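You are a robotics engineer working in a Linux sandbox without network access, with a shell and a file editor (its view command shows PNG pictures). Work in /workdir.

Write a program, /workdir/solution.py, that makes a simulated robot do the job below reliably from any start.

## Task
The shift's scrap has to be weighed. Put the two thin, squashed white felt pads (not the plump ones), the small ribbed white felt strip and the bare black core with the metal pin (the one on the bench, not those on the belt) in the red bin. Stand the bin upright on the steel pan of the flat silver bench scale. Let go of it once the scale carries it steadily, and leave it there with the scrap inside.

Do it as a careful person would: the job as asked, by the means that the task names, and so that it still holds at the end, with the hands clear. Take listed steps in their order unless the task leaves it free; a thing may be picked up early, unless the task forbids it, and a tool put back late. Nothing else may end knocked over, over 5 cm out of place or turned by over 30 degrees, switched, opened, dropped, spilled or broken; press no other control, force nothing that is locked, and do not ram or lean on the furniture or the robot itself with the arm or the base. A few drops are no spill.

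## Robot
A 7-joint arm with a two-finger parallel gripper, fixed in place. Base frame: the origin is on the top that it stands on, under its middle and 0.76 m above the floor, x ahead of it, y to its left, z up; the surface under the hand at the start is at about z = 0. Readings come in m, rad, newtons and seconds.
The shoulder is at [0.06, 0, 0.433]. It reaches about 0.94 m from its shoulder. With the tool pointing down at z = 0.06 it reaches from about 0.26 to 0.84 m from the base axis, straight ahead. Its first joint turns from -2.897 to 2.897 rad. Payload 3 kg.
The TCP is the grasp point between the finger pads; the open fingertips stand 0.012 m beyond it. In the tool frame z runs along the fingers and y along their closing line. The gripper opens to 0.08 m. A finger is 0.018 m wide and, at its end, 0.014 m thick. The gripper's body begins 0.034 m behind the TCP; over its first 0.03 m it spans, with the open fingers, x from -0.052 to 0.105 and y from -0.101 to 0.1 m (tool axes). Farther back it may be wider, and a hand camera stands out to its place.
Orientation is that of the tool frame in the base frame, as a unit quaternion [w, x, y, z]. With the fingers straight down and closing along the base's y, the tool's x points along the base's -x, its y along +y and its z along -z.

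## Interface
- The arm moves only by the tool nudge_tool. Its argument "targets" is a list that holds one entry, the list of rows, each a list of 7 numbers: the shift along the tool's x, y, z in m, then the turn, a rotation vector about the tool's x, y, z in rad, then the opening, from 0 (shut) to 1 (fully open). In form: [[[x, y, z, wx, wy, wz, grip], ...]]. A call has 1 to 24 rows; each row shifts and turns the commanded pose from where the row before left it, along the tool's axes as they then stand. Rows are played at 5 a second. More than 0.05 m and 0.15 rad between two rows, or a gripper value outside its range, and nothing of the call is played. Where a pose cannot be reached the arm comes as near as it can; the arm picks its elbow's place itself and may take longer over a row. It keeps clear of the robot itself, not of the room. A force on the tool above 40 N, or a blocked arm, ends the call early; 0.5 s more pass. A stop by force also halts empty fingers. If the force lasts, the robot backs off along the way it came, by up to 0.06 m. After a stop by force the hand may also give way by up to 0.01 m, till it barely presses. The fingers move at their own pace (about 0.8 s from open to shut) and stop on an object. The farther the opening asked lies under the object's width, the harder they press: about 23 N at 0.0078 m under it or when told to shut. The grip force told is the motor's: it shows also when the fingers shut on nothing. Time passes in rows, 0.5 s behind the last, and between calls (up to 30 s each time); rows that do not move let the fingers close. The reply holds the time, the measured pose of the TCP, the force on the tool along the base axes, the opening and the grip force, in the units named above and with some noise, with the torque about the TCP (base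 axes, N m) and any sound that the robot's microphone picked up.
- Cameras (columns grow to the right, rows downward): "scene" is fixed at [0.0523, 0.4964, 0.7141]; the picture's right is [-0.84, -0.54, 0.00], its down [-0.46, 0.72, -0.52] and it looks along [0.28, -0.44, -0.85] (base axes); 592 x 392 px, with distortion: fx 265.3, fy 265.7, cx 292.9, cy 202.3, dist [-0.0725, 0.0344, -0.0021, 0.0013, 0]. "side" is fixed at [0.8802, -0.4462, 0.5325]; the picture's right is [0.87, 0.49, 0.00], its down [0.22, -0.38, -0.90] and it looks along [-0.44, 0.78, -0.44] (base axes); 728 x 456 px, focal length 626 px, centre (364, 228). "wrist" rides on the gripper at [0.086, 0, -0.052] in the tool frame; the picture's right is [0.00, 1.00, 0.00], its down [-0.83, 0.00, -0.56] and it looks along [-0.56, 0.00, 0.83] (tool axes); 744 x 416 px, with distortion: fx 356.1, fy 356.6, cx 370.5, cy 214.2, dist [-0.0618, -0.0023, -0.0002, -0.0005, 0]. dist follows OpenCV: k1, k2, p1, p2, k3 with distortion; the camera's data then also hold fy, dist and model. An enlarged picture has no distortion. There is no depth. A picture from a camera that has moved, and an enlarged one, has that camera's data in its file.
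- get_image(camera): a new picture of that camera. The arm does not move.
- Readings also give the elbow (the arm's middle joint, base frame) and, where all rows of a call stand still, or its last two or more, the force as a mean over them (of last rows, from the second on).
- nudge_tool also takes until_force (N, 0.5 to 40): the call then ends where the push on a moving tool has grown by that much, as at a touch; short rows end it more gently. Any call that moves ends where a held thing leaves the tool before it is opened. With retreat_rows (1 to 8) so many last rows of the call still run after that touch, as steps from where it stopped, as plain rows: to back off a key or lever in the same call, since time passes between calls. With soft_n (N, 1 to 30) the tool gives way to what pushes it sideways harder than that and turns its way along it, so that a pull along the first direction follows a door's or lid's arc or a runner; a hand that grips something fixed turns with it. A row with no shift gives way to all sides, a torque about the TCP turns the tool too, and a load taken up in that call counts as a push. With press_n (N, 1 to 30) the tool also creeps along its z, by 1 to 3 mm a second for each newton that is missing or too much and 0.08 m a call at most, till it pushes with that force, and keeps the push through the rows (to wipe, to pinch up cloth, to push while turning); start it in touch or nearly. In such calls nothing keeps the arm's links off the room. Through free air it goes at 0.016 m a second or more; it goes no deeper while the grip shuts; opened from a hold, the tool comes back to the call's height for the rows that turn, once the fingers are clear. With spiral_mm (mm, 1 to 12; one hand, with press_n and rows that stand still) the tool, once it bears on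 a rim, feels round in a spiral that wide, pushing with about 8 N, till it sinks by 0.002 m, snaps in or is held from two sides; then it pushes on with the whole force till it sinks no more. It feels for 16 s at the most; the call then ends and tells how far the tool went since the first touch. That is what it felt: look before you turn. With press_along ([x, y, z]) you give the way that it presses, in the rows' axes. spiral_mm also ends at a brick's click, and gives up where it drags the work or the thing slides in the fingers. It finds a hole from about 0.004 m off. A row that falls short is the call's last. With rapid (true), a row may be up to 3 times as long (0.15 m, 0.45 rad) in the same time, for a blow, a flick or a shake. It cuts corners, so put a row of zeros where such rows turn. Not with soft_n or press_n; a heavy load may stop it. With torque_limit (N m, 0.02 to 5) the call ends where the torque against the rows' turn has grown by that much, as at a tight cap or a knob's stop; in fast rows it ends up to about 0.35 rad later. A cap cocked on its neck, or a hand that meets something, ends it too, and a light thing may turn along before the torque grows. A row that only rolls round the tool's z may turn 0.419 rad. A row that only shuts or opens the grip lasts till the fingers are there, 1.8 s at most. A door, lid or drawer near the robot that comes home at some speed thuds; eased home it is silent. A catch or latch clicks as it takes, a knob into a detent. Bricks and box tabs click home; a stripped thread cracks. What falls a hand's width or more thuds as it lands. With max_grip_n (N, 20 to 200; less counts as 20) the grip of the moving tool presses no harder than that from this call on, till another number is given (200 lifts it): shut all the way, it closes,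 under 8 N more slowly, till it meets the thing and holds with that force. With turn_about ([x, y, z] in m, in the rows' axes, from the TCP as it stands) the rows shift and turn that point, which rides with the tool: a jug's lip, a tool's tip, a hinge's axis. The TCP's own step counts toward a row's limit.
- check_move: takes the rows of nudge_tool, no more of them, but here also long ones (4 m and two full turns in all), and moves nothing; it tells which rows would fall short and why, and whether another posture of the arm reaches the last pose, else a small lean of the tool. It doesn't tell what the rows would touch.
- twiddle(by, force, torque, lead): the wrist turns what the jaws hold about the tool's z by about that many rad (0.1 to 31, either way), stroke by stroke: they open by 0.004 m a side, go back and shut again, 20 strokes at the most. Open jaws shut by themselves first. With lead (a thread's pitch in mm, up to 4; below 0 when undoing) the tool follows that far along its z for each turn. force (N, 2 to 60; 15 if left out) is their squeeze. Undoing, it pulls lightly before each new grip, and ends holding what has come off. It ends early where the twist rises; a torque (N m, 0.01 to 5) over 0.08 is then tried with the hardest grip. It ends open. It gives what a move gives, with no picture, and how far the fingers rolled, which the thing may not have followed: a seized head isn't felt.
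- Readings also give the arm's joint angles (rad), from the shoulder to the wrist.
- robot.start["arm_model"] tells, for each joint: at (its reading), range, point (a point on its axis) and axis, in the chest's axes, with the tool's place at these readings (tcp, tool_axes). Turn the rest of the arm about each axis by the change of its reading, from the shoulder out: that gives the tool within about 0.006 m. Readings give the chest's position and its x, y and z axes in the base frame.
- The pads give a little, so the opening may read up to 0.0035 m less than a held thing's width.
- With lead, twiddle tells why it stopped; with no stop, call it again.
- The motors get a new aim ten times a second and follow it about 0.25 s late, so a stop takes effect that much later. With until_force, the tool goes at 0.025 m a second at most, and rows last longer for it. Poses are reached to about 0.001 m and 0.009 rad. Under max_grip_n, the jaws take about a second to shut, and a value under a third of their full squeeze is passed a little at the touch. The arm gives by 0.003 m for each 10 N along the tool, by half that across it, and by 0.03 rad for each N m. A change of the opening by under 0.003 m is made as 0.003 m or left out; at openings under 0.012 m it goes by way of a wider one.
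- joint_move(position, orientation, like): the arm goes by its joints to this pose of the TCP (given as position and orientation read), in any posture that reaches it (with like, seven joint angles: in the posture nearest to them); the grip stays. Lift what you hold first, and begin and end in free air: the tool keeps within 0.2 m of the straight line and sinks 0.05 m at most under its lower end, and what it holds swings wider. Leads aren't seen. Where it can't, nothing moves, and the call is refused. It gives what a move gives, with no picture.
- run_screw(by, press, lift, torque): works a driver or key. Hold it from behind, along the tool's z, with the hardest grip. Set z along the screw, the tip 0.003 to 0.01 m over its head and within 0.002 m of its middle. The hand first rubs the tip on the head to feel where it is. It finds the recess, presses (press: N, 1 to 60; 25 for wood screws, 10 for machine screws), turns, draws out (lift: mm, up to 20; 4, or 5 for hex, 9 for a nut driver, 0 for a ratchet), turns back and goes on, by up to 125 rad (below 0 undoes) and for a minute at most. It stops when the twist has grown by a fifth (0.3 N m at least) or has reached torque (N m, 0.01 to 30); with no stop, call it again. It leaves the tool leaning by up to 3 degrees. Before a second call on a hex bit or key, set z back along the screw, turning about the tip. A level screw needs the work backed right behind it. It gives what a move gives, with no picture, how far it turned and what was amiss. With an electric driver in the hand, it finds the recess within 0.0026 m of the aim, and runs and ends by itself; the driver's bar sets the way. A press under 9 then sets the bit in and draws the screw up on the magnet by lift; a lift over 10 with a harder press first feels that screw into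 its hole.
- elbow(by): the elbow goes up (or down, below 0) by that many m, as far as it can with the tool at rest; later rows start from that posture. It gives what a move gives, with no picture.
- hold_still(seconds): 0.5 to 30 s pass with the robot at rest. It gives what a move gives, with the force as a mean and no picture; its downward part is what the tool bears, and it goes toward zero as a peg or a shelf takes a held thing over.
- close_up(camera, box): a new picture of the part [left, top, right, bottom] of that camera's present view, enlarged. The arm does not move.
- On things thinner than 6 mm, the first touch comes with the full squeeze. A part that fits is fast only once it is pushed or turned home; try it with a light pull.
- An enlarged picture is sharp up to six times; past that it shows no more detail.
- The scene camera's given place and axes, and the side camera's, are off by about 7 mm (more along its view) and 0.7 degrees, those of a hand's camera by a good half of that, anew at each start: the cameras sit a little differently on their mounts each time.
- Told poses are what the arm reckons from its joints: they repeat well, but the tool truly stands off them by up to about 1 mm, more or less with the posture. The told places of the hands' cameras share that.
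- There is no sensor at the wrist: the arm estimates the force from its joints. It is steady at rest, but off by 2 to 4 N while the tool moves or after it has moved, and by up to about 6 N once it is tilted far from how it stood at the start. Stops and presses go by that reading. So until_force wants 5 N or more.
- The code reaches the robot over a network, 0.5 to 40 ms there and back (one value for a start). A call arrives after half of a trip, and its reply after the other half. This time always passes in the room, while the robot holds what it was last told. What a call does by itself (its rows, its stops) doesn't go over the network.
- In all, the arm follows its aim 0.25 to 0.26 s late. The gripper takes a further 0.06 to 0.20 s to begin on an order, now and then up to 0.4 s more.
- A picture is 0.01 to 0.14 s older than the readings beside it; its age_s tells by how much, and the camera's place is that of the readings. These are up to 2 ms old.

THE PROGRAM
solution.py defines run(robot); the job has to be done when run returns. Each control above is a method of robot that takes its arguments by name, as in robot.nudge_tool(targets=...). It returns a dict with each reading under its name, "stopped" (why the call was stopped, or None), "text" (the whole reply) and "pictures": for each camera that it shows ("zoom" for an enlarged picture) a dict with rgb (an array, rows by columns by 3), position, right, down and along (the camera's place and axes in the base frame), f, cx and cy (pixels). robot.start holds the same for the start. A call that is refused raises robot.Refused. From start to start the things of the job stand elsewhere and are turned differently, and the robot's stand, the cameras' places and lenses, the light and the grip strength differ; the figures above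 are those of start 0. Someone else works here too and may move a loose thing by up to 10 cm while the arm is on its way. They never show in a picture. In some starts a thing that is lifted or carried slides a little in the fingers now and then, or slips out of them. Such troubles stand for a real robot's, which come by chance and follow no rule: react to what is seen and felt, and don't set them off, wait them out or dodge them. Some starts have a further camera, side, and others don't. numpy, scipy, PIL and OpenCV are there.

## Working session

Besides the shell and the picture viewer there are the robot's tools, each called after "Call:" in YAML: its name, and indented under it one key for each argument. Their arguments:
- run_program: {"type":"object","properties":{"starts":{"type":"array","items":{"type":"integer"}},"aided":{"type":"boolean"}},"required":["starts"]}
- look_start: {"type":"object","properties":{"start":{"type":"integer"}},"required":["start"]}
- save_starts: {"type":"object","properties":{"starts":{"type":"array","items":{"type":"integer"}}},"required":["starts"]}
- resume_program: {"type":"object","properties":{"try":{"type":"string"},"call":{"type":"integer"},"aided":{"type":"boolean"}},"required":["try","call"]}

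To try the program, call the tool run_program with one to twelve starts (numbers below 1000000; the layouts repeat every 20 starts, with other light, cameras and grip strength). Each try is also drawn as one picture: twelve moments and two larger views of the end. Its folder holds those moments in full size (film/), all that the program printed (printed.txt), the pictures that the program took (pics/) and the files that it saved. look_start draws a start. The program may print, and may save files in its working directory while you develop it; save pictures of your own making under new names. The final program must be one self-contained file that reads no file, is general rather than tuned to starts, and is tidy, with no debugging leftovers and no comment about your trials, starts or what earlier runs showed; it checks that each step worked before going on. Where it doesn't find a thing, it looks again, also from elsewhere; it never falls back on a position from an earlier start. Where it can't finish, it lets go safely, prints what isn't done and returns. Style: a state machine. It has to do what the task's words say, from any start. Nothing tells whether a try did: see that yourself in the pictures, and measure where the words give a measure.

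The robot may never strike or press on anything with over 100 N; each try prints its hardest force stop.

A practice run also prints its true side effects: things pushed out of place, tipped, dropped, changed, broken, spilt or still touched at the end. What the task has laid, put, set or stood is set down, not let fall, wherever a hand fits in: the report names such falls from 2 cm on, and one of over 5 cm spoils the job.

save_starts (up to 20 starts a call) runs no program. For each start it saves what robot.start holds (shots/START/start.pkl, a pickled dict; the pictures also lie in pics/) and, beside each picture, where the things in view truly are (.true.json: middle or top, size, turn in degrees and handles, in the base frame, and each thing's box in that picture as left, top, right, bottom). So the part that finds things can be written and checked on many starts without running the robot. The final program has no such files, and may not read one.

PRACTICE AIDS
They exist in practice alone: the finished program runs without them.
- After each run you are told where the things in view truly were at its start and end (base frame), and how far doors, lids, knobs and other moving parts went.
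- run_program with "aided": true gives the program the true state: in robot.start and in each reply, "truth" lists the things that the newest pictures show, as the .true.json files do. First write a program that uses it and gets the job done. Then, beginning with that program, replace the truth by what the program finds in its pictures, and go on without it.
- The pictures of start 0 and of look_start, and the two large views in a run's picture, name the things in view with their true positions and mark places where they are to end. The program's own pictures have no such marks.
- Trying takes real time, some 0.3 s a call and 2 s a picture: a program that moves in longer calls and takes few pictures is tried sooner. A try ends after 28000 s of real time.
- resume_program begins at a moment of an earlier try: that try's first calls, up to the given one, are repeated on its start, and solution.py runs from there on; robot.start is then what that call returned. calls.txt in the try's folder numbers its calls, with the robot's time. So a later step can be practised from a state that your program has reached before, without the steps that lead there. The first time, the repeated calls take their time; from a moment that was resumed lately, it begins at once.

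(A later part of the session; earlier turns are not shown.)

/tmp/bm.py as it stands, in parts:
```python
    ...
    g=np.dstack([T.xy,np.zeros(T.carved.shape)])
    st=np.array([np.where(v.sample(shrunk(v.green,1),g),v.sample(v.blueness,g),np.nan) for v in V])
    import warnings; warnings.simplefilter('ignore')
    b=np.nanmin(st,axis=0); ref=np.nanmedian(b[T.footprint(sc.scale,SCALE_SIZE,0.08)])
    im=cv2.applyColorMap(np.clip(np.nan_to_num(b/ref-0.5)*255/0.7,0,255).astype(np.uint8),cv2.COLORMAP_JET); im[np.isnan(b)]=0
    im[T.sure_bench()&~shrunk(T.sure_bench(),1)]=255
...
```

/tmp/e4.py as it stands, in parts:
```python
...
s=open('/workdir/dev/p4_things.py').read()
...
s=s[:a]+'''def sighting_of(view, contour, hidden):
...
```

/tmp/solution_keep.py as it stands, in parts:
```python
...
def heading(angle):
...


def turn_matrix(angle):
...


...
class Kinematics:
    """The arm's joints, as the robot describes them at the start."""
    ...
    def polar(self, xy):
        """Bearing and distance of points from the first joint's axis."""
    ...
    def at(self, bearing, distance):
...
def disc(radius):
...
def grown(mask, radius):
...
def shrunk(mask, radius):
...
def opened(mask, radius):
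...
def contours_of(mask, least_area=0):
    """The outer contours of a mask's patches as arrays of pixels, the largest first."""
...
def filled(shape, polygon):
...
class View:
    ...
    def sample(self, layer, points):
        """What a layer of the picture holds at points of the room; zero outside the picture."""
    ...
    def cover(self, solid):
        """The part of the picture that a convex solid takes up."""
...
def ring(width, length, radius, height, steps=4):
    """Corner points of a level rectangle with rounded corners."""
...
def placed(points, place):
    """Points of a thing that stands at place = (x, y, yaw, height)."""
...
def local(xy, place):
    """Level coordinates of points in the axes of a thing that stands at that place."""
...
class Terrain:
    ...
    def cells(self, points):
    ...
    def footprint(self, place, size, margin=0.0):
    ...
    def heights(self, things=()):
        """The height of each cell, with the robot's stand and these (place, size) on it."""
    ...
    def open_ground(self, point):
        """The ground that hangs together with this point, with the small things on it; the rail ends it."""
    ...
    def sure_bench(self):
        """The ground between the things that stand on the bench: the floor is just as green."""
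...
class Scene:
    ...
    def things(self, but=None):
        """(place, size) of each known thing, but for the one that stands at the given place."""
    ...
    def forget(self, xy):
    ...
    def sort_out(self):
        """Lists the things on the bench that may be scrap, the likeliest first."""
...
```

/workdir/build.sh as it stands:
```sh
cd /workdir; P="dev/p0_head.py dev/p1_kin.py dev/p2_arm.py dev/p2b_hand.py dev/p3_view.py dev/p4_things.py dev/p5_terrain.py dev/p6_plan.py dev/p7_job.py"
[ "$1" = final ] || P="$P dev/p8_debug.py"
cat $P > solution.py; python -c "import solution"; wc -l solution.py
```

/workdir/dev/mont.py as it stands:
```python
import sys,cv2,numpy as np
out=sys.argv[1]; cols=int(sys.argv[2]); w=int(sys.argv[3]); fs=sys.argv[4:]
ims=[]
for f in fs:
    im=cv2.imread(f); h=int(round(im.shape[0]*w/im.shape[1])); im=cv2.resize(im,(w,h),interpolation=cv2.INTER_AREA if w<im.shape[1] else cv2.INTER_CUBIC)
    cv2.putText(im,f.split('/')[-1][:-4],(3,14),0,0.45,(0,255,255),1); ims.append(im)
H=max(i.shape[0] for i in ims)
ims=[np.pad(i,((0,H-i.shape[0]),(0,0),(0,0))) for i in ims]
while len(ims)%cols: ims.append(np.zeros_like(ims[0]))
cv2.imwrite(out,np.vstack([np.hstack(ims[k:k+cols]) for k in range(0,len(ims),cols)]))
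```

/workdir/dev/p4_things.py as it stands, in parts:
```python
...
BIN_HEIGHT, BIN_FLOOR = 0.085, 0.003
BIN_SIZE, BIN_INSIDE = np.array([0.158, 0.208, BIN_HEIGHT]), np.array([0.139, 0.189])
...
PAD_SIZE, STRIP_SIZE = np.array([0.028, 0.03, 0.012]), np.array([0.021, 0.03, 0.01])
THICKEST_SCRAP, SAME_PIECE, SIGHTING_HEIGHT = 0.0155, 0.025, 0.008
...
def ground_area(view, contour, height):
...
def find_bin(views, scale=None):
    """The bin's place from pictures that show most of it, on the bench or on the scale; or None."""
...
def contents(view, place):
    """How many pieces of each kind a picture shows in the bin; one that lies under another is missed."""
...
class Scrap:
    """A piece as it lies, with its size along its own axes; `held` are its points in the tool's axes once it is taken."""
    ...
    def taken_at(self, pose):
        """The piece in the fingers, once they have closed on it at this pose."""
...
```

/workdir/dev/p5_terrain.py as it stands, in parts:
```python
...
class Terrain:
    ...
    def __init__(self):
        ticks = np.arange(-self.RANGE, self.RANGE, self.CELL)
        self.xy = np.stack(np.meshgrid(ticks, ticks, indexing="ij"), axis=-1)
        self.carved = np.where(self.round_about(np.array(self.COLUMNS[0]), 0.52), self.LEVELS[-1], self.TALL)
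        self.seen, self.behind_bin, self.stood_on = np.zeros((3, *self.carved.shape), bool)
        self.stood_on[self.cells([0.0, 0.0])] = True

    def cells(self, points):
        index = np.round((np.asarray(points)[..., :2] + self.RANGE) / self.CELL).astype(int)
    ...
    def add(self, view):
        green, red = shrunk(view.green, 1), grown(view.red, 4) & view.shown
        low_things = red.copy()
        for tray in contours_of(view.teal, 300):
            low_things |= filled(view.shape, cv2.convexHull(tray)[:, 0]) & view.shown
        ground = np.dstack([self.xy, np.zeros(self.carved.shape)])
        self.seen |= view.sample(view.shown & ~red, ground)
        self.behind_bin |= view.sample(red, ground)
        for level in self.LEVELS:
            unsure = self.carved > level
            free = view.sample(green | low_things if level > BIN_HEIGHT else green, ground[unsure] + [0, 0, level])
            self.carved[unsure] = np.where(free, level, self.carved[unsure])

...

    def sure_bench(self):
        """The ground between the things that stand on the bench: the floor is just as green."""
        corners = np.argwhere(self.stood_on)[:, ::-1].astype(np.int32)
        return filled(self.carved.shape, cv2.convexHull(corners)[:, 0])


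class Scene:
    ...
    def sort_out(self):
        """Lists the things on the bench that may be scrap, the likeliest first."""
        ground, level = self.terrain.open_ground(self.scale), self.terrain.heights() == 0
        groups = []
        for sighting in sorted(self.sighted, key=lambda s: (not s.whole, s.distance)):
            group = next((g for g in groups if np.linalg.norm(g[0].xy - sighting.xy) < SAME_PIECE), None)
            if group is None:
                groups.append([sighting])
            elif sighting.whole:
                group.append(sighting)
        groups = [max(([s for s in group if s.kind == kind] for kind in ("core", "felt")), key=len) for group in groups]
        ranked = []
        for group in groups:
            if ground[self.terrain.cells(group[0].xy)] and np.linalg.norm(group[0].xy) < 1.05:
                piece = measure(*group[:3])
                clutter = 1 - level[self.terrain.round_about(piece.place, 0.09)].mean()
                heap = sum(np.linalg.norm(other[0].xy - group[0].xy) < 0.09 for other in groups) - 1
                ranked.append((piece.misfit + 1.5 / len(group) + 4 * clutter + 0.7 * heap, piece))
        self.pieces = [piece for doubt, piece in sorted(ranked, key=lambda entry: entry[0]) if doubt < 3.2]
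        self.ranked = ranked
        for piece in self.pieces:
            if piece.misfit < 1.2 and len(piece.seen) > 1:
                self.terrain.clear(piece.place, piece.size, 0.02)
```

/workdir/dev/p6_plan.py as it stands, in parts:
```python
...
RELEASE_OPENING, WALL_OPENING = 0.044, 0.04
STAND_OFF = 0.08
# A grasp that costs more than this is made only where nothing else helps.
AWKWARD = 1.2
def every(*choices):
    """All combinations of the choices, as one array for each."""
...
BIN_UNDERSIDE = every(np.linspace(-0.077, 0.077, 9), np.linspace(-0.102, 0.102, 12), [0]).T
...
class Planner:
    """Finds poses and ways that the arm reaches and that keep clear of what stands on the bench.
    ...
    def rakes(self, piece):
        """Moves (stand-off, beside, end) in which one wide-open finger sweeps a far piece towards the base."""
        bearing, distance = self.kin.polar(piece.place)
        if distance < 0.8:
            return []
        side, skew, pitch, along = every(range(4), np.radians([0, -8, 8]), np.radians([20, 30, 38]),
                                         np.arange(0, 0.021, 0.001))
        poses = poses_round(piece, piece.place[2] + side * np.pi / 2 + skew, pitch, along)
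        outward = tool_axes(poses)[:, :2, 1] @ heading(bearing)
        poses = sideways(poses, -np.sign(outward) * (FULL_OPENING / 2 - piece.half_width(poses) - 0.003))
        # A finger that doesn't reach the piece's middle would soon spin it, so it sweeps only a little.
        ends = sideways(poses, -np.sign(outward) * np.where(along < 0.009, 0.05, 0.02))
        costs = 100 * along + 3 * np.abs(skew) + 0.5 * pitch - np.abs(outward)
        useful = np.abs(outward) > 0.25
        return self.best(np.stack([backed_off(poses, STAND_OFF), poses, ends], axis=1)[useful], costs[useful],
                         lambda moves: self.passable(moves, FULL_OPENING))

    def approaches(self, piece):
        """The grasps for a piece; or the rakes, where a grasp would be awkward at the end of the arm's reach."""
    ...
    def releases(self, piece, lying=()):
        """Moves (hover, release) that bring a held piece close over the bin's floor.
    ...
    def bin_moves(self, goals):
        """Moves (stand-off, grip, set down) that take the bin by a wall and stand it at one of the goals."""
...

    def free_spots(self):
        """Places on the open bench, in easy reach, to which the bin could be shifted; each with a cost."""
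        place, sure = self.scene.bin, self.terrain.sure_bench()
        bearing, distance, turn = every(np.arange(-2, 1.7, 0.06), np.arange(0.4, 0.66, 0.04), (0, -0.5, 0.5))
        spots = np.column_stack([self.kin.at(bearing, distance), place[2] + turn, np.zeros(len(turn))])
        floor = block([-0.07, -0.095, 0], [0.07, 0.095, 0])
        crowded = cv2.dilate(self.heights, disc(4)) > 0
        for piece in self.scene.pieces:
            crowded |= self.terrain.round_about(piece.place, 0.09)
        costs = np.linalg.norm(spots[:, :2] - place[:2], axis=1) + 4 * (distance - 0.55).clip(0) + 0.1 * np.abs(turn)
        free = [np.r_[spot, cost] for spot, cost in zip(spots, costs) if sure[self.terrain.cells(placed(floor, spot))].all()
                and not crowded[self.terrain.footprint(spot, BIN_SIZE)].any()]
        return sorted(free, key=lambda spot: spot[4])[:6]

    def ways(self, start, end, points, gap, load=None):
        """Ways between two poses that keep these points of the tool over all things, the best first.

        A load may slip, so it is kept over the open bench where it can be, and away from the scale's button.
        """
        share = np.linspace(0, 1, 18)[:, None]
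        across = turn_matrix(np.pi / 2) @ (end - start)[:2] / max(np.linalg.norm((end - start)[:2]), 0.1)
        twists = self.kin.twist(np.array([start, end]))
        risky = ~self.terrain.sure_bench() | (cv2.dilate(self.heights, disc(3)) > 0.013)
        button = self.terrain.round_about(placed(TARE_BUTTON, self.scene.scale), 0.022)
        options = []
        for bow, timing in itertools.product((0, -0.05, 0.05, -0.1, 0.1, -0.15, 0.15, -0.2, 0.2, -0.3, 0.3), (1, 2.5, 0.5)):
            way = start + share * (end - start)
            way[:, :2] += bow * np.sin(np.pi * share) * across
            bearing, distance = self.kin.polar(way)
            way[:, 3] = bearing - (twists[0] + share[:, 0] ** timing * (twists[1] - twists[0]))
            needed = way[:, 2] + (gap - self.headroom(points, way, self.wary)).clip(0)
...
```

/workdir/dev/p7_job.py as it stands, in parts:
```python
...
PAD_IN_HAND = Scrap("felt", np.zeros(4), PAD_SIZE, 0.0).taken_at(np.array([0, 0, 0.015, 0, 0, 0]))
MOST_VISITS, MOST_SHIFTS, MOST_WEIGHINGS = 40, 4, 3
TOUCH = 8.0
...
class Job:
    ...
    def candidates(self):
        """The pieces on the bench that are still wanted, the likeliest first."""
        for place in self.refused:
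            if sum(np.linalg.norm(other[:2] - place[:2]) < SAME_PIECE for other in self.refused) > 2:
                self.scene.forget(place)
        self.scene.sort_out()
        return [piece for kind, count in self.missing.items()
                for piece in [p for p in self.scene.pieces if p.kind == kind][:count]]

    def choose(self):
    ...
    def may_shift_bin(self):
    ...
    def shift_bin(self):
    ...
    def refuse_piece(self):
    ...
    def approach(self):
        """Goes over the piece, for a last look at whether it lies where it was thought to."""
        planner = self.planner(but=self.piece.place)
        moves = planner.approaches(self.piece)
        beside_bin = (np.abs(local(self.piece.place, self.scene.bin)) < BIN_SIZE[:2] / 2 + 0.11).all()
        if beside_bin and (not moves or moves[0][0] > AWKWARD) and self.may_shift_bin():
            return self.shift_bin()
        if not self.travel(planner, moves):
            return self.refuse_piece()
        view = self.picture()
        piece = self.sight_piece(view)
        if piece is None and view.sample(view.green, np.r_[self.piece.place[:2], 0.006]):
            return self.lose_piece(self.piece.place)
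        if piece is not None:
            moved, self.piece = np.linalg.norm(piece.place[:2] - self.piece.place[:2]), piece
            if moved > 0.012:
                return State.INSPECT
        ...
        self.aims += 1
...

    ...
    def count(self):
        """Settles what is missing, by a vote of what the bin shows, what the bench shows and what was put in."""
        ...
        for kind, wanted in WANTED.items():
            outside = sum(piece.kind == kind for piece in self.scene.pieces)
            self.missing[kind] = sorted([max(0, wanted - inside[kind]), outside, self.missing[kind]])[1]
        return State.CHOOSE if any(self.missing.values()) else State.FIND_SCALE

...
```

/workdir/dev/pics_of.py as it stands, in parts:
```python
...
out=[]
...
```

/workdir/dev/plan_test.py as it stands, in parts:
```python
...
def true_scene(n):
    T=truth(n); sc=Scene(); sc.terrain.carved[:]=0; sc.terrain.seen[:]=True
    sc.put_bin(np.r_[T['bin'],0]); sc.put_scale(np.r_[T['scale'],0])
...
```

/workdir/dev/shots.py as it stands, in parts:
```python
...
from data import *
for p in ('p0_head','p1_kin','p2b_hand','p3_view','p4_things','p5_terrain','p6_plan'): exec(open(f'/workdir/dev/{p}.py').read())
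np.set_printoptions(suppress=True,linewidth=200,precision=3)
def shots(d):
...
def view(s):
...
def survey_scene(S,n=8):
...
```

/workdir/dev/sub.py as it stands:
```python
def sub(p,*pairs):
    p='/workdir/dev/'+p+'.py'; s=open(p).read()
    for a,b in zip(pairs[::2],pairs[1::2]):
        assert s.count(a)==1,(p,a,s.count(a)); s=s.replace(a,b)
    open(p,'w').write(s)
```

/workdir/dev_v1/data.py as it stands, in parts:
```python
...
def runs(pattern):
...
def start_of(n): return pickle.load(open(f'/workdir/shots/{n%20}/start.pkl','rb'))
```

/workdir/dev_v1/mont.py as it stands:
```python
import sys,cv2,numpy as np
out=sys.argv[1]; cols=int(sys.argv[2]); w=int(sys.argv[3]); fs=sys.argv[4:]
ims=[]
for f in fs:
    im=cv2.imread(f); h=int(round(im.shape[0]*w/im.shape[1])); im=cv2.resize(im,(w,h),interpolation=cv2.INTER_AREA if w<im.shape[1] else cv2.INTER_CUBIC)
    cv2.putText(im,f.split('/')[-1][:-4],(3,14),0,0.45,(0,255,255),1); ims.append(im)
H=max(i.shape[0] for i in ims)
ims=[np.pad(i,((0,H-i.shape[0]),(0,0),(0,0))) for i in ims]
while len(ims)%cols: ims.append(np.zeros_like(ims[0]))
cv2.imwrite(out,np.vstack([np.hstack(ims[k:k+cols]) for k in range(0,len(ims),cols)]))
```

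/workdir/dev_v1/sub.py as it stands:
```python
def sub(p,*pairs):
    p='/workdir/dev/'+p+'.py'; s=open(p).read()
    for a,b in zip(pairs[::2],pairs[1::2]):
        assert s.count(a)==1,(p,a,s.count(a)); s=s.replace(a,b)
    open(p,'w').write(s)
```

View /tmp/m.png

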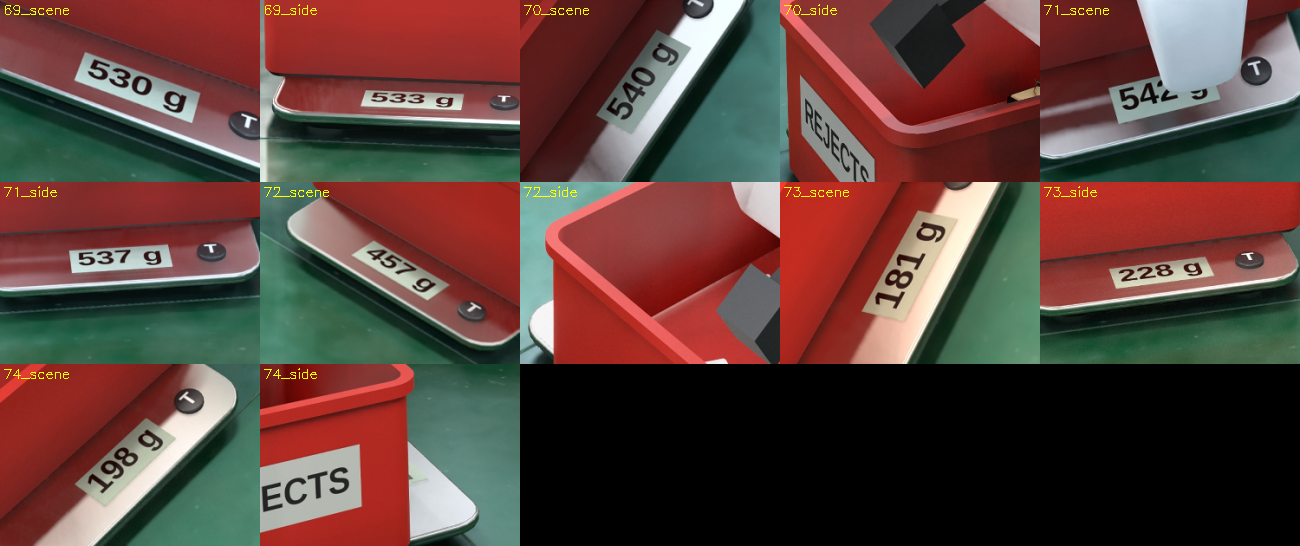

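```bash
cd /workdir; python dev/pics_of.py '022*' COUNT 0 3 560; cat > /tmp/ct.py <<'EOF'
import sys; sys.path.insert(0,'/workdir/dev')
from shots import *
for _,d in runs(sys.argv[1]):
    S=shots(d); ts=[float(l.split()[0]) for l in open(d+'/log.txt') if 'contents' in l]
    for t in ts:
        k=int(np.argmin([abs(s['time']-t) for s in S])); v=view(S[k]); place=find_bin([v],S[k]['scale'])
        inside = v.cover(placed(ring(*BIN_INSIDE, 0.01, BIN_HEIGHT), place)) & v.shown
        black = (v.redness < 2.2) & (v.bright < 35); out=[]
        for c in contours_of(opened(((v.redness < 1.5) | black) & inside, 1)):
            a, b = ground_area(v, c, place[3] + 0.012), v.bright[shrunk(filled(v.shape, c), 1)]
            if a>5e-5 and len(b): out.append((round(a*1e4,1), round(float(np.mean(b < 0.33 * np.percentile(b, 92))),2)))
        print(d[-2:],S[k]['k'],'slant',round(np.degrees(np.arccos(-v.axes[2,2]))),'off',local(v.position,place),out,contents(v,place))
EOF
python /tmp/ct.py '022*'
```

```text
6
69 134 slant 4 off [-0.029 -0.012] [(21.9, 0.17), (9.3, 0.0), (7.2, 0.0)] {'felt': 2, 'core': 1}
69 137 slant 34 off [ 0.073 -0.212] [(20.2, 0.23), (10.3, 0.02), (7.9, 0.0)] {'felt': 2, 'core': 1}
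69 141 slant 34 off [-0.223 -0.033] [(22.1, 0.16), (8.1, 0.0)] {'felt': 1, 'core': 1}
70 160 slant 5 off [-0.033  0.002] [(19.2, 0.26), (8.8, 0.01), (6.7, 0.0)] {'felt': 2, 'core': 1}
70 164 slant 35 off [ 0.081 -0.21 ] [(20.1, 0.17), (8.2, 0.0), (6.3, 0.0)] {'felt': 2, 'core': 1}
70 167 slant 35 off [0.221 0.043] [(19.7, 0.15), (9.5, 0.0), (0.9, 0.0)] {'felt': 1, 'core': 1}
71 129 slant 4 off [-0.026  0.007] [(20.0, 0.22), (8.5, 0.0), (6.3, 0.0)] {'felt': 2, 'core': 1}
71 133 slant 34 off [-0.186  0.121] [(17.3, 0.24), (6.9, 0.0), (5.7, 0.0)] {'felt': 2, 'core': 1}
71 136 slant 34 off [-0.013 -0.218] [(20.0, 0.21), (9.2, 0.0), (7.1, 0.0)] {'felt': 2, 'core': 1}
72 153 slant 5 off [ 0.015 -0.026] [(18.8, 0.27), (9.0, 0.0), (6.2, 0.0)] {'felt': 2, 'core': 1}
72 156 slant 35 off [-0.108 -0.195] [(18.6, 0.23), (9.6, 0.0), (6.5, 0.0)] {'felt': 2, 'core': 1}
72 160 slant 35 off [-0.113  0.194] [(21.3, 0.23), (8.8, 0.0), (6.3, 0.0)] {'felt': 2, 'core': 1}
73 129 slant 4 off [-0.025  0.008] [(19.4, 0.21), (8.5, 0.0), (6.4, 0.0)] {'felt': 2, 'core': 1}
73 133 slant 34 off [ 0.026 -0.217] [(19.5, 0.21), (9.4, 0.0), (7.2, 0.0)] {'felt': 2, 'core': 1}
73 136 slant 34 off [ 0.201 -0.085] [(20.4, 0.14), (9.8, 0.0), (7.3, 0.0)] {'felt': 2, 'core': 1}
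74 135 slant 4 off [-0.031 -0.   ] [(16.7, 0.33), (9.3, 0.0), (8.5, 0.0)] {'felt': 2, 'core': 1}
74 139 slant 34 off [ 0.037 -0.219] [(18.7, 0.29), (9.7, 0.0), (9.1, 0.01)] {'felt': 2, 'core': 1}
74 142 slant 34 off [-0.222 -0.001] [(11.6, 0.15), (9.8, 0.0), (0.7, 0.0)] {'felt': 1, 'core': 1}
```

View /tmp/m.png

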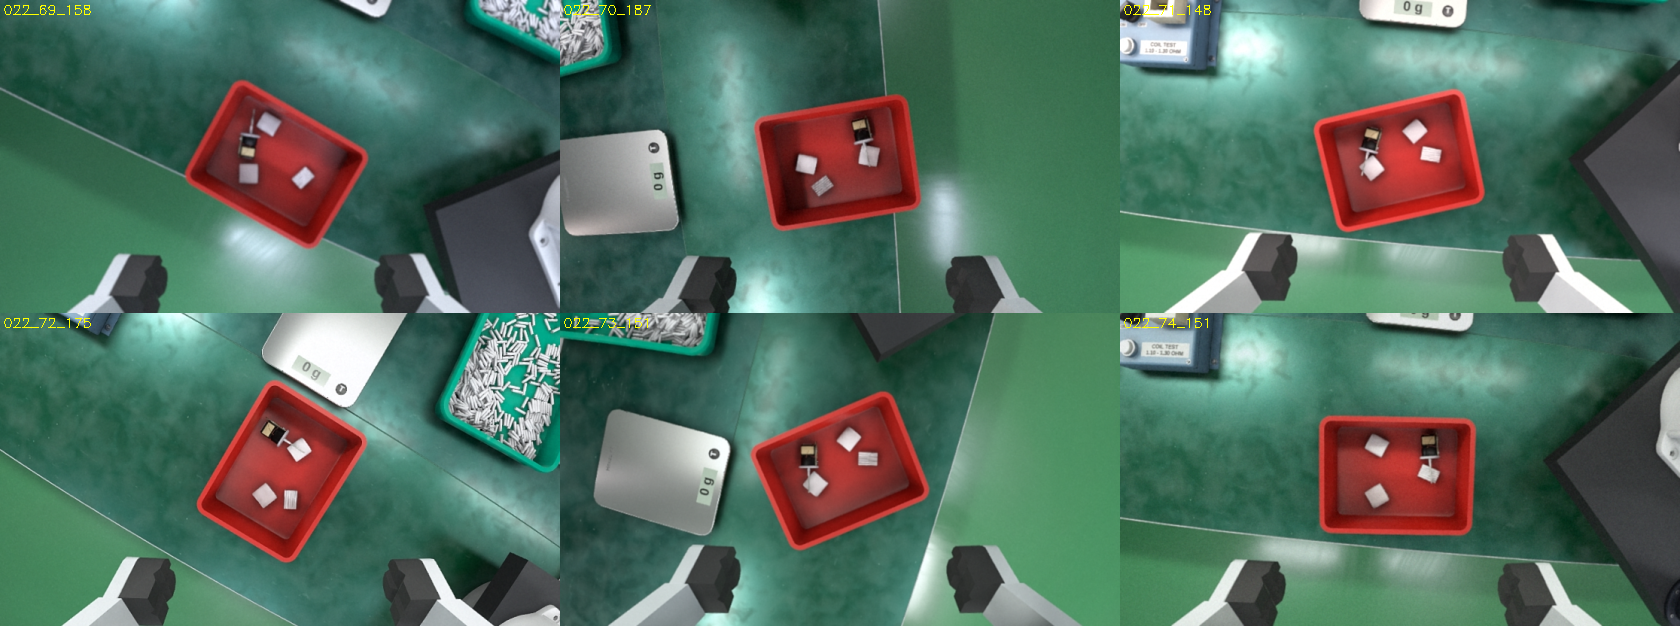

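```bash
cd /workdir; cat > /tmp/ed.py <<'EOF'
import sys; sys.path.insert(0,'/workdir/dev')
from sub import sub
sub('p4_things','''        if area > 3e-4 and len(bright):
            if np.mean(bright < 0.33 * np.percentile(bright, 92)) > 0.1:
                count["core"] = 1
            else:
                count["felt"] += max(1, round(area / 9e-4))
''','''        if area > 0.35 * FELT_AREA and len(bright):
            if np.mean(bright < 0.33 * np.percentile(bright, 92)) > 0.08:
                count["core"] = 1
                count["felt"] += max(0, round((area - CORE_AREA) / FELT_AREA))
            else:
                count["felt"] += max(1, round(area / FELT_AREA))
''','''THICKEST_SCRAP, SAME''','''FELT_AREA, CORE_AREA = 8.5e-4, 11.5e-4
THICKEST_SCRAP, SAME''')
EOF
python /tmp/ed.py; python /tmp/ct.py '01[0-7]*' | cut -c1-130 | sed 's/off \[[^]]*\]//'; python /tmp/bm.py 013_start45 022_start72 017_start41 017_start48 017_start59 010_start46
```

```text
46 165 slant 4  [(12.8, 0.39), (9.1, 0.0), (6.7, 0.0)] {'felt': 2, 'core': 1}
46 170 slant 34  [(17.2, 0.38), (7.6, 0.0), (6.4, 0.0)] {'felt': 3, 'core': 1}
46 174 slant 34  [(15.9, 0.38), (9.1, 0.0), (6.9, 0.0)] {'felt': 3, 'core': 1}
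47 135 slant 4  [(11.8, 0.39), (9.9, 0.0), (8.7, 0.0), (0.6, 0.0)] {'felt': 2, 'core': 1}
47 139 slant 35  [(14.7, 0.36), (9.8, 0.0), (9.7, 0.0)] {'felt': 2, 'core': 1}
47 142 slant 35  [(9.5, 0.0), (13.1, 0.49), (9.2, 0.0)] {'felt': 2, 'core': 1}
58 188 slant 4  [(12.1, 0.4), (9.3, 0.0), (6.5, 0.0)] {'felt': 2, 'core': 1}
58 193 slant 34  [(12.8, 0.39), (9.2, 0.0), (7.3, 0.0)] {'felt': 2, 'core': 1}
58 197 slant 34  [(12.5, 0.35), (9.7, 0.0), (7.3, 0.0)] {'felt': 2, 'core': 1}Traceback (most recent call last):
  File "/tmp/ct.py", line 4, in <module>
    S=shots(d); ts=[float(l.split()[0]) for l in open(d+'/log.txt') if 'contents' in l]
  File "/workdir/dev/shots.py", line 7, in shots
    out=[]; f=open(d+'/shots.pkl','rb')
              ~~~~^^^^^^^^^^^^^^^^^^^^^
FileNotFoundError: [Errno 2] No such file or directory: '/workdir/runs/011_start58/shots.pkl'
```

View /tmp/m.png

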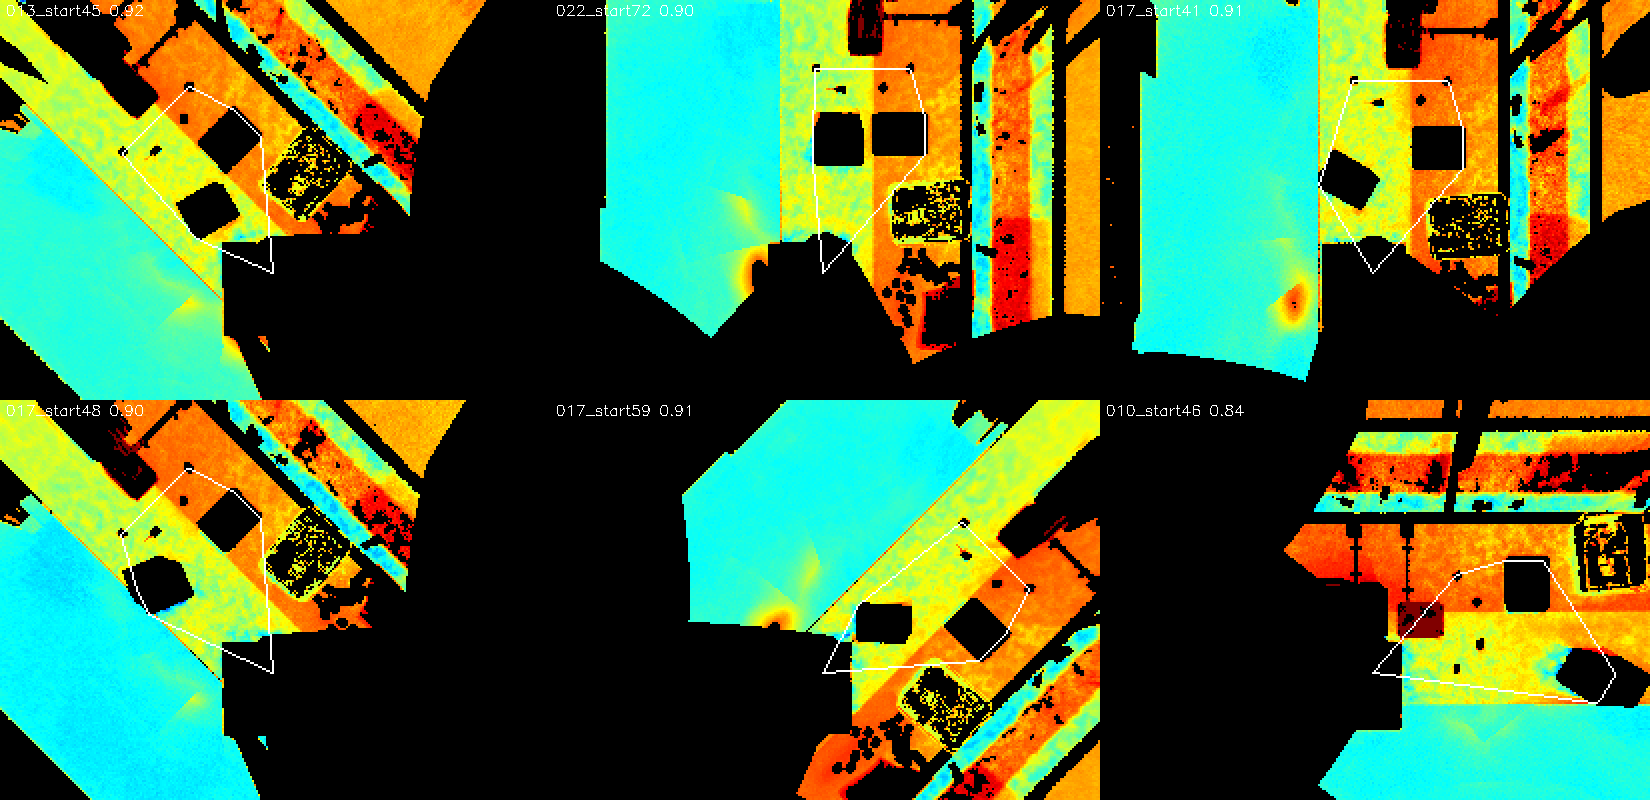

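```bash
cd /workdir; sed -i 's#v.sample(v.blueness,g)#v.sample(v.blueness-v.redness,g)#; s#b=np.nanmin#b=np.nanmax#; s#b/ref-0.5)\*255/0.7#b/ref)*255/1.4#' /tmp/bm.py; python /tmp/bm.py 013_start45 022_start72 022_start70 017_start48 022_start73 010_start46
```

```text
(no output)
```

View /tmp/m.png

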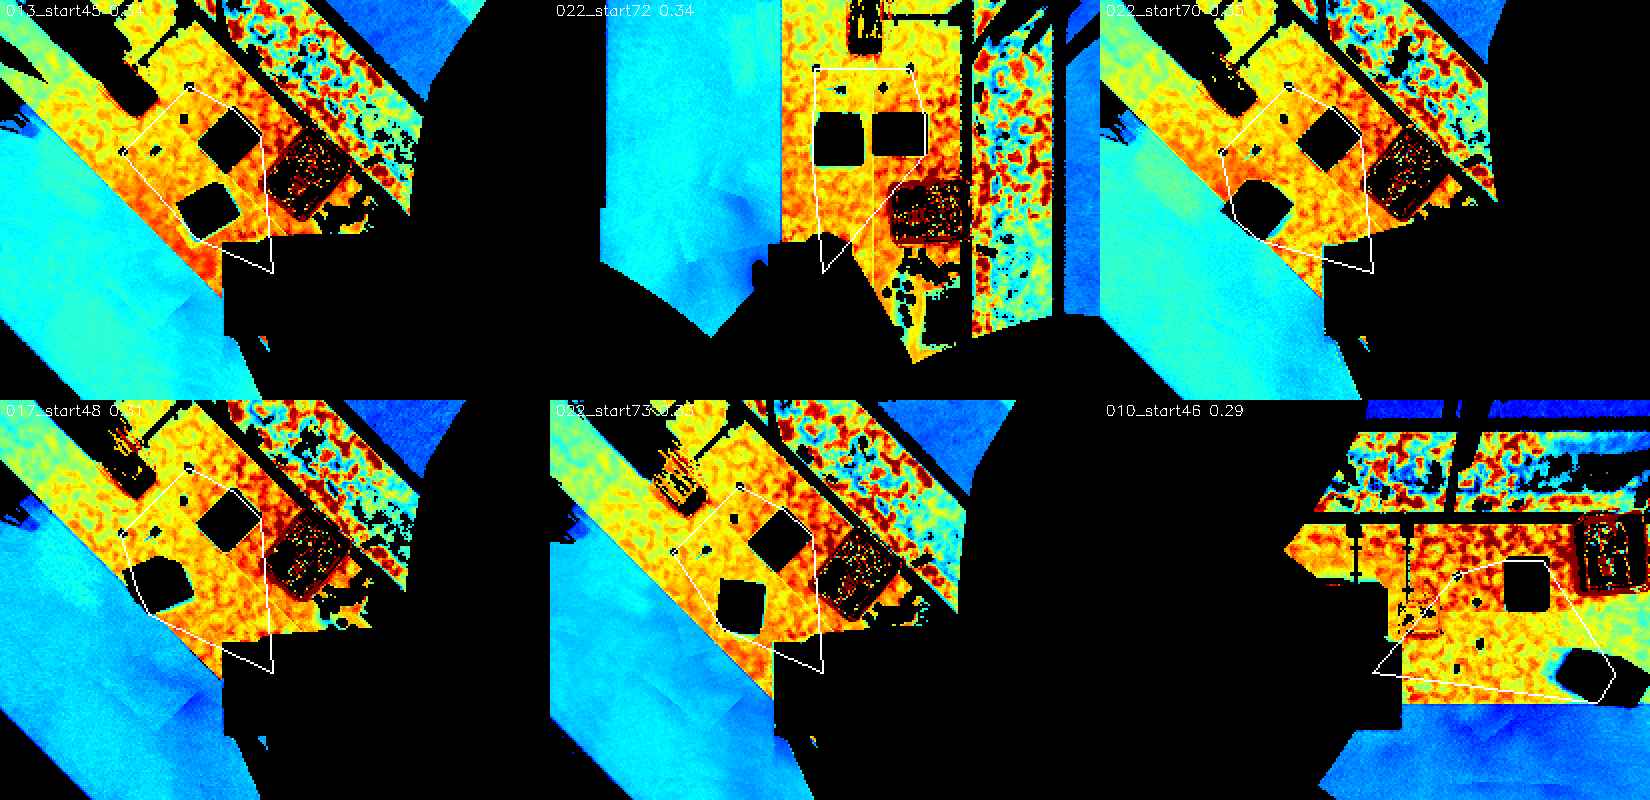

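```bash
cd /workdir; cat > /tmp/ed.py <<'EOF'
import sys; sys.path.insert(0,'/workdir/dev')
from sub import sub
sub('p5_terrain','''        self.stood_on[self.cells([0.0, 0.0])] = True
''','''        self.stood_on[self.cells([0.0, 0.0])] = True
        self.tint = np.zeros(self.carved.shape)
''','''        self.behind_bin |= view.sample(red, ground)
''','''        self.behind_bin |= view.sample(red, ground)
        self.tint = np.maximum(self.tint, view.sample((view.blueness - view.redness) * green, ground))
''','''    def sure_bench(self):
        """The ground between the things that stand on the bench: the floor is just as green."""
        corners = np.argwhere(self.stood_on)[:, ::-1].astype(np.int32)
        return filled(self.carved.shape, cv2.convexHull(corners)[:, 0])
''','''    def sure_bench(self, point):
        """The ground between the things on the bench, and the open ground of the same tint; the floor is yellower."""
        corners = np.argwhere(self.stood_on)[:, ::-1].astype(np.int32)
        between = filled(self.carved.shape, cv2.convexHull(corners)[:, 0])
        tinted = self.tint > 0.75 * np.median(self.tint[between & (self.tint > 0)])
        return shrunk(grown(between | (opened(tinted, 2) & self.open_ground(point)), 2), 2)
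''','''        self.ranked = ranked
''','')
sub('p6_plan','place, sure = self.scene.bin, self.terrain.sure_bench()','place, sure = self.scene.bin, self.terrain.sure_bench(self.scene.scale)',
'~self.terrain.sure_bench()','~self.terrain.sure_bench(self.scene.scale)')
EOF
python /tmp/ed.py; grep -n ranked dev/*.py | grep -v p5_; sed -i 's/sc.terrain.seen\[:\]=True/sc.terrain.seen[:]=True; sc.terrain.tint[:]=0.3/' dev/plan_test.py; sh build.sh; cat > /tmp/fs.py <<'EOF'
import sys,time; sys.path.insert(0,'/workdir/dev')
from shots import *
tiles=[]
PAD_IN_HAND = Scrap("felt", np.zeros(4), PAD_SIZE, 0.0).taken_at(np.array([0, 0, 0.015, 0, 0, 0]))
for r in sys.argv[1:]:
    S=shots(r); sc,V=survey_scene(S); sc.sort_out(); T=sc.terrain; kin=Kinematics(start_of(int(r.split('start')[1])))
    t=time.time(); P=Planner(kin,sc,S[7]['pose'],but=sc.bin); F=P.free_spots(); t=time.time()-t
    M=P.bin_moves(F) if F else []
    im=np.zeros(T.carved.shape+(3,),np.uint8); im[T.sure_bench(sc.scale)]=(0,110,0); im[T.heights(sc.things())>0]+=np.uint8((90,0,90))
    for f in F[:1]: m=T.footprint(f,BIN_SIZE); im[m&~shrunk(m,1)]=255
    print(r,len(F),F[0] if F else None,round(M[0][0],2) if M else None,round(t,1))
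    im=cv2.resize(im[::-1,::-1][20:170,30:245],None,fx=1.6,fy=1.6,interpolation=cv2.INTER_NEAREST); cv2.putText(im,r,(5,15),0,.5,(255,255,255),1); tiles.append(im)
cv2.imwrite('/tmp/m.png',np.vstack([np.hstack(tiles[i:i+4]) for i in range(0,len(tiles),4)]))
EOF
python /tmp/fs.py 013_start45 022_start72 022_start70 017_start48 022_start73 010_start46 010_start47 017_start59 017_start78 013_start42 013_start43 013_start44
```

```text
dev/scrap_test.py:14:    for doubt,p in sorted(sc.ranked,key=lambda e:e[0]):
1803 solution.py
013_start45 6 [0.296 0.323 0.532 0.    0.08 ] 0.15 0.6
022_start72 6 [ 0.499 -0.035 -0.018  0.     0.024] 0.1 0.6
022_start70 6 [0.269 0.432 0.865 0.    0.021] 0.09 0.6
017_start48 6 [0.367 0.42  0.412 0.    0.032] 0.09 0.5
022_start73 6 [0.276 0.336 1.45  0.    0.02 ] 0.08 0.6
010_start46 6 [ 0.019 -0.599  2.597  0.     0.45 ] 1.12 0.8
010_start47 6 [ 0.055 -0.56   2.147  0.     0.24 ] 0.3 0.7
017_start59 6 [ 0.283 -0.332 -0.054  0.     0.128] 0.28 0.5
017_start78 6 [ 0.283 -0.332  2.336  0.     0.109] 0.21 0.5
013_start42 6 [0.178 0.424 2.521 0.    0.017] 0.03 0.6
013_start43 6 [0.298 0.37  1.549 0.    0.021] 0.08 0.6
013_start44 6 [0.315 0.308 1.471 0.    0.031] 0.09 0.6
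```

View /tmp/m.png

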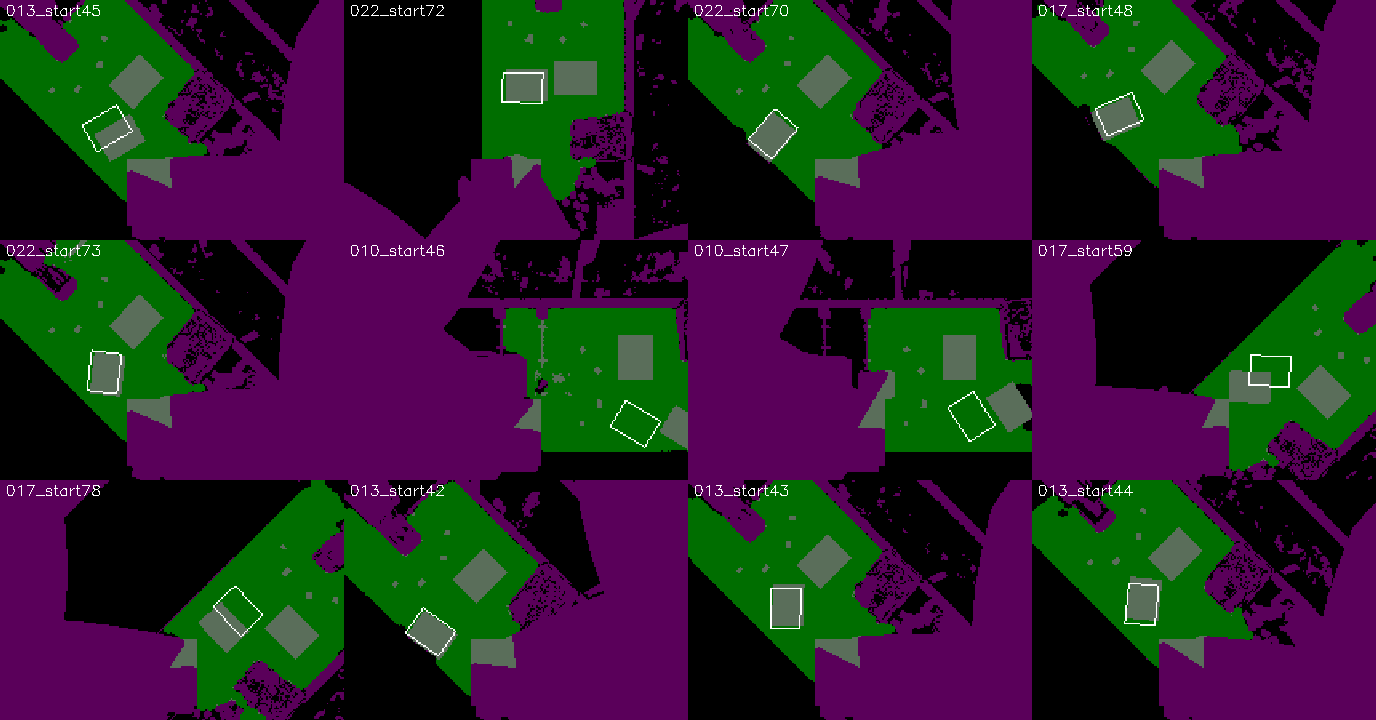

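```bash
cd /workdir; cat > /tmp/mc.py <<'EOF'
import sys,time,copy; sys.path.insert(0,'/workdir/dev')
from shots import *
rng=np.random.default_rng(int(sys.argv[1]))
for r in sys.argv[2:]:
    S=shots(r); sc,V=survey_scene(S); sc.sort_out(); T=sc.terrain; kin=Kinematics(start_of(int(r.split('start')[1])))
    now=S[7]['pose']; orig=list(sc.pieces); home=sc.bin.copy(); res={}
    sure=T.sure_bench(sc.scale)&(cv2.dilate(T.heights(sc.things()),disc(2))==0)
    for k in range(14):
        sc.bin=home; i=rng.integers(len(orig))
        while True:
            if k%2: xy=orig[i].place[:2]+rng.uniform(0.06,0.1)*heading(rng.uniform(0,7))
            else: xy=orig[i].place[:2]+rng.uniform(0.2,1)*(home[:2]-orig[i].place[:2])+rng.normal(0,0.05,2)
            if sure[T.cells(xy)]: break
        p=replace(orig[i],place=np.r_[xy,rng.uniform(0,6.3),0]); sc.pieces=[p]+[q for q in orig if q is not orig[i]]
        m=Planner(kin,sc,now,but=p.place).approaches(p)
        beside=(np.abs(local(p.place,sc.bin))<BIN_SIZE[:2]/2+0.11).all()
        tag='ok' if m and m[0][0]<=AWKWARD and len(m[0][1])==2 else ('rake' if m and len(m[0][1])==3 else 'awk' if m else 'NONE')
        if beside and (not m or m[0][0]>AWKWARD):
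            P=Planner(kin,sc,now,but=sc.bin); F=P.free_spots(); M=P.bin_moves(F) if F else []
            if not M: tag+='-noshift'
            else:
                mv=M[0][1]; ch=mv[2]-mv[1]; sc.bin=np.r_[mv[2,:2]+turn_matrix(ch[3])@(home[:2]-mv[1,:2]),home[2]+ch[3],0]
                m=Planner(kin,sc,now,but=p.place).approaches(p); tag='shift-'+('ok' if m and m[0][0]<=AWKWARD else 'awk' if m else 'NONE')
        if 'NONE' in tag: print('   ',r,tag,p.kind,p.place[:3],'r',kin.polar(xy)[1].round(3),'bin',local(xy,home),'scale',local(xy,sc.scale))
        res[tag]=res.get(tag,0)+1
    print(r,res,flush=True)
EOF
(python /tmp/mc.py 1 013_start45 022_start72 022_start70 017_start48 022_start73 010_start46 > /tmp/a.txt 2>&1 &  python /tmp/mc.py 2 010_start47 017_start59 017_start78 013_start42 013_start43 017_start41 > /tmp/b.txt 2>&1; wait); cat /tmp/a.txt /tmp/b.txt
```

```text
    013_start45 NONE-noshift core [0.35  0.342 0.932] r 0.449 bin [0.13  0.022] scale [ 0.007 -0.245]
    013_start45 NONE-noshift core [0.337 0.35  4.068] r 0.446 bin [0.123 0.034] scale [ 0.011 -0.259]
013_start45 {'ok': 11, 'awk-noshift': 1, 'NONE-noshift': 2}
    022_start72 shift-NONE core [ 0.684 -0.051  0.037] r 0.625 bin [0.172 0.008] scale [-0.134 -0.249]
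    022_start72 shift-NONE core [ 0.633 -0.067  0.105] r 0.577 bin [ 0.122 -0.009] scale [-0.083 -0.233]
022_start72 {'ok': 10, 'shift-NONE': 2, 'shift-ok': 1, 'awk': 1}
022_start70 {'ok': 12, 'rake': 1, 'shift-ok': 1}
017_start48 {'ok': 10, 'rake': 2, 'shift-ok': 1, 'awk': 1}
    022_start73 NONE-noshift felt [0.385 0.334 2.401] r 0.466 bin [ 0.029 -0.117] scale [-0.013 -0.214]
    022_start73 NONE felt [0.82  0.387 1.244] r 0.853 bin [ 0.133 -0.543] scale [-0.355  0.06 ]
022_start73 {'ok': 10, 'NONE-noshift': 1, 'shift-ok': 2, 'NONE': 1}
010_start46 {'ok': 12, 'awk-noshift': 1, 'shift-ok': 1}
010_start47 {'ok': 14}
017_start59 {'ok': 12, 'awk-noshift': 1, 'awk': 1}
    017_start78 NONE felt [ 0.341 -0.899  3.107] r 0.941 bin [-0.557  0.342] scale [-0.326  0.095]
017_start78 {'ok': 11, 'shift-ok': 2, 'NONE': 1}
013_start42 {'ok': 13, 'awk': 1}
013_start43 {'ok': 14}
017_start41 {'ok': 12, 'awk': 1, 'awk-noshift': 1}
```

```bash
cd /workdir; cat > /tmp/ed.py <<'EOF'
import sys,re; sys.path.insert(0,'/workdir/dev')
from sub import sub
s=open('/workdir/dev/p6_plan.py').read()
old=s[s.index('    def free_spots(self):'):s.index('    def ways(self')]
sub('p6_plan',old,'''    def free_spots(self):
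        """Places on the open bench to which the bin could be shifted, in easy reach and away from the scrap; each with a cost."""
        place = self.scene.bin
        bearing, distance, turn = every(np.arange(-2, 1.7, 0.04), np.arange(0.3, 0.73, 0.02), np.linspace(-1.4, 1.4, 9))
        xy, across, along = self.kin.at(bearing, distance), heading(place[2] + turn), heading(place[2] + turn + np.pi / 2)
        floors = xy[:, None] + BIN_UNDERSIDE[:, :1] * across[:, None] + BIN_UNDERSIDE[:, 1:2] * along[:, None]
        free = self.terrain.sure_bench(self.scene.scale) & (cv2.dilate(self.heights, disc(3)) == 0)
        shift = np.linalg.norm(xy - place[:2], axis=1)
        costs = shift + 0.1 * np.abs(turn) + 4 * np.abs(distance - distance.clip(0.4, 0.55))
        for piece in self.scene.pieces:
            offsets = np.column_stack([np.sum((piece.place[:2] - xy) * axis, axis=1) for axis in (across, along)])
            gaps = np.linalg.norm((np.abs(offsets) - BIN_SIZE[:2] / 2).clip(0), axis=1)
            costs += 300 * (HAND_ROOM - gaps).clip(0) ** 2
        spots = np.column_stack([xy, place[2] + turn, np.zeros(len(turn)), costs])
        spots = spots[free[self.terrain.cells(floors)].all(axis=1) & (shift > 0.02)]
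        return list(spots[np.argsort(spots[:, 4])[:8]])

''','STAND_OFF = 0.08\n','STAND_OFF, HAND_ROOM = 0.08, 0.13\n',
'np.radians([0, -8, 8]), np.radians([20, 30, 38]),','np.radians([0, -8, 8, -20, 20, -35, 35]), np.radians([20, 30, 38]),')
sub('p7_job','BIN_SIZE[:2] / 2 + 0.11','BIN_SIZE[:2] / 2 + HAND_ROOM',
'''        """The pieces on the bench that are still wanted, the likeliest first."""
        for place in self.refused:
            if sum(np.linalg.norm(other[:2] - place[:2]) < SAME_PIECE for other in self.refused) > 2:
                self.scene.forget(place)
        self.scene.sort_out()
        return [piece for kind, count in self.missing.items()
                for piece in [p for p in self.scene.pieces if p.kind == kind][:count]]
''','''        """The pieces on the bench that are still wanted; those that gave trouble come last."""
        self.scene.sort_out()
        pieces = [piece for piece in self.scene.pieces if self.refusals(piece) < MOST_REFUSALS]
        wanted = [piece for kind, count in self.missing.items() for piece in [p for p in pieces if p.kind == kind][:count]]
        return sorted(wanted, key=self.refusals)

    def refusals(self, piece):
        return sum(np.linalg.norm(place[:2] - piece.place[:2]) < SAME_PIECE for place in self.refused)
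''','MOST_VISITS, MOST_SHIFTS, MOST_WEIGHINGS = 40, 4, 3','MOST_VISITS, MOST_REFUSALS, MOST_SHIFTS, MOST_WEIGHINGS = 40, 3, 4, 3',
'''        if beside_bin and (not moves or moves[0][0] > AWKWARD) and self.may_shift_bin():
            return self.shift_bin()
''','''        if beside_bin and (not moves or moves[0][0] > AWKWARD):
            # The other pieces go first, which leaves more room for the bin.
            if sum(self.missing.values()) > 1 and not self.refusals(self.piece):
                return self.refuse_piece()
            if self.may_shift_bin():
                return self.shift_bin()
''','''            outside = sum(piece.kind == kind for piece in self.scene.pieces)
''','''            outside = sum(piece.kind == kind and self.refusals(piece) < MOST_REFUSALS for piece in self.scene.pieces)
''')
EOF
python /tmp/ed.py; sh build.sh; sed -i 's/BIN_SIZE\[:2\]\/2+0.11/BIN_SIZE[:2]\/2+HAND_ROOM/; s/            P=Planner(kin,sc,now,but=sc.bin); F/            sc.pieces=[p]; P=Planner(kin,sc,now,but=sc.bin); F/; s/else .awk. if m else .NONE.)$/&/' /tmp/mc.py
python - <<'EOF'
s=open('/tmp/mc.py').read()
s=s.replace("        if 'NONE' in tag:","                rel=Planner(kin,sc,now).releases(PAD_IN_HAND); tag+='' if rel and rel[0][0]<1.6 else '-NONErel'\n        if 'NONE' in tag:").replace("rng=np","PAD_IN_HAND = Scrap('felt', np.zeros(4), PAD_SIZE, 0.0).taken_at(np.array([0, 0, 0.015, 0, 0, 0]))\nrng=np",1)
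open('/tmp/mc.py','w').write(s)
EOF
(python /tmp/mc.py 1 013_start45 022_start72 022_start70 017_start48 022_start73 010_start46 > /tmp/a.txt 2>&1 &  python /tmp/mc.py 2 010_start47 017_start59 017_start78 013_start42 013_start43 017_start41 > /tmp/b.txt 2>&1; wait); cat /tmp/a.txt /tmp/b.txt
```

```text
1811 solution.py
013_start45 {'ok': 11, 'shift-ok': 3}
022_start72 {'ok': 10, 'shift-ok': 3, 'awk': 1}
022_start70 {'ok': 12, 'rake': 1, 'shift-ok': 1}
017_start48 {'ok': 10, 'rake': 3, 'shift-ok': 1}
022_start73 {'ok': 10, 'shift-ok': 3, 'rake': 1}
010_start46 {'ok': 12, 'shift-ok': 2}
010_start47 {'ok': 14}
017_start59 {'ok': 12, 'shift-ok': 1, 'awk': 1}
    017_start78 NONE felt [ 0.341 -0.899  3.107] r 0.941 bin [-0.557  0.342] scale [-0.326  0.095]
017_start78 {'ok': 11, 'shift-ok': 2, 'NONE': 1}
013_start42 {'ok': 13, 'awk': 1}
013_start43 {'ok': 14}
017_start41 {'ok': 12, 'rake': 1, 'shift-ok': 1}
```

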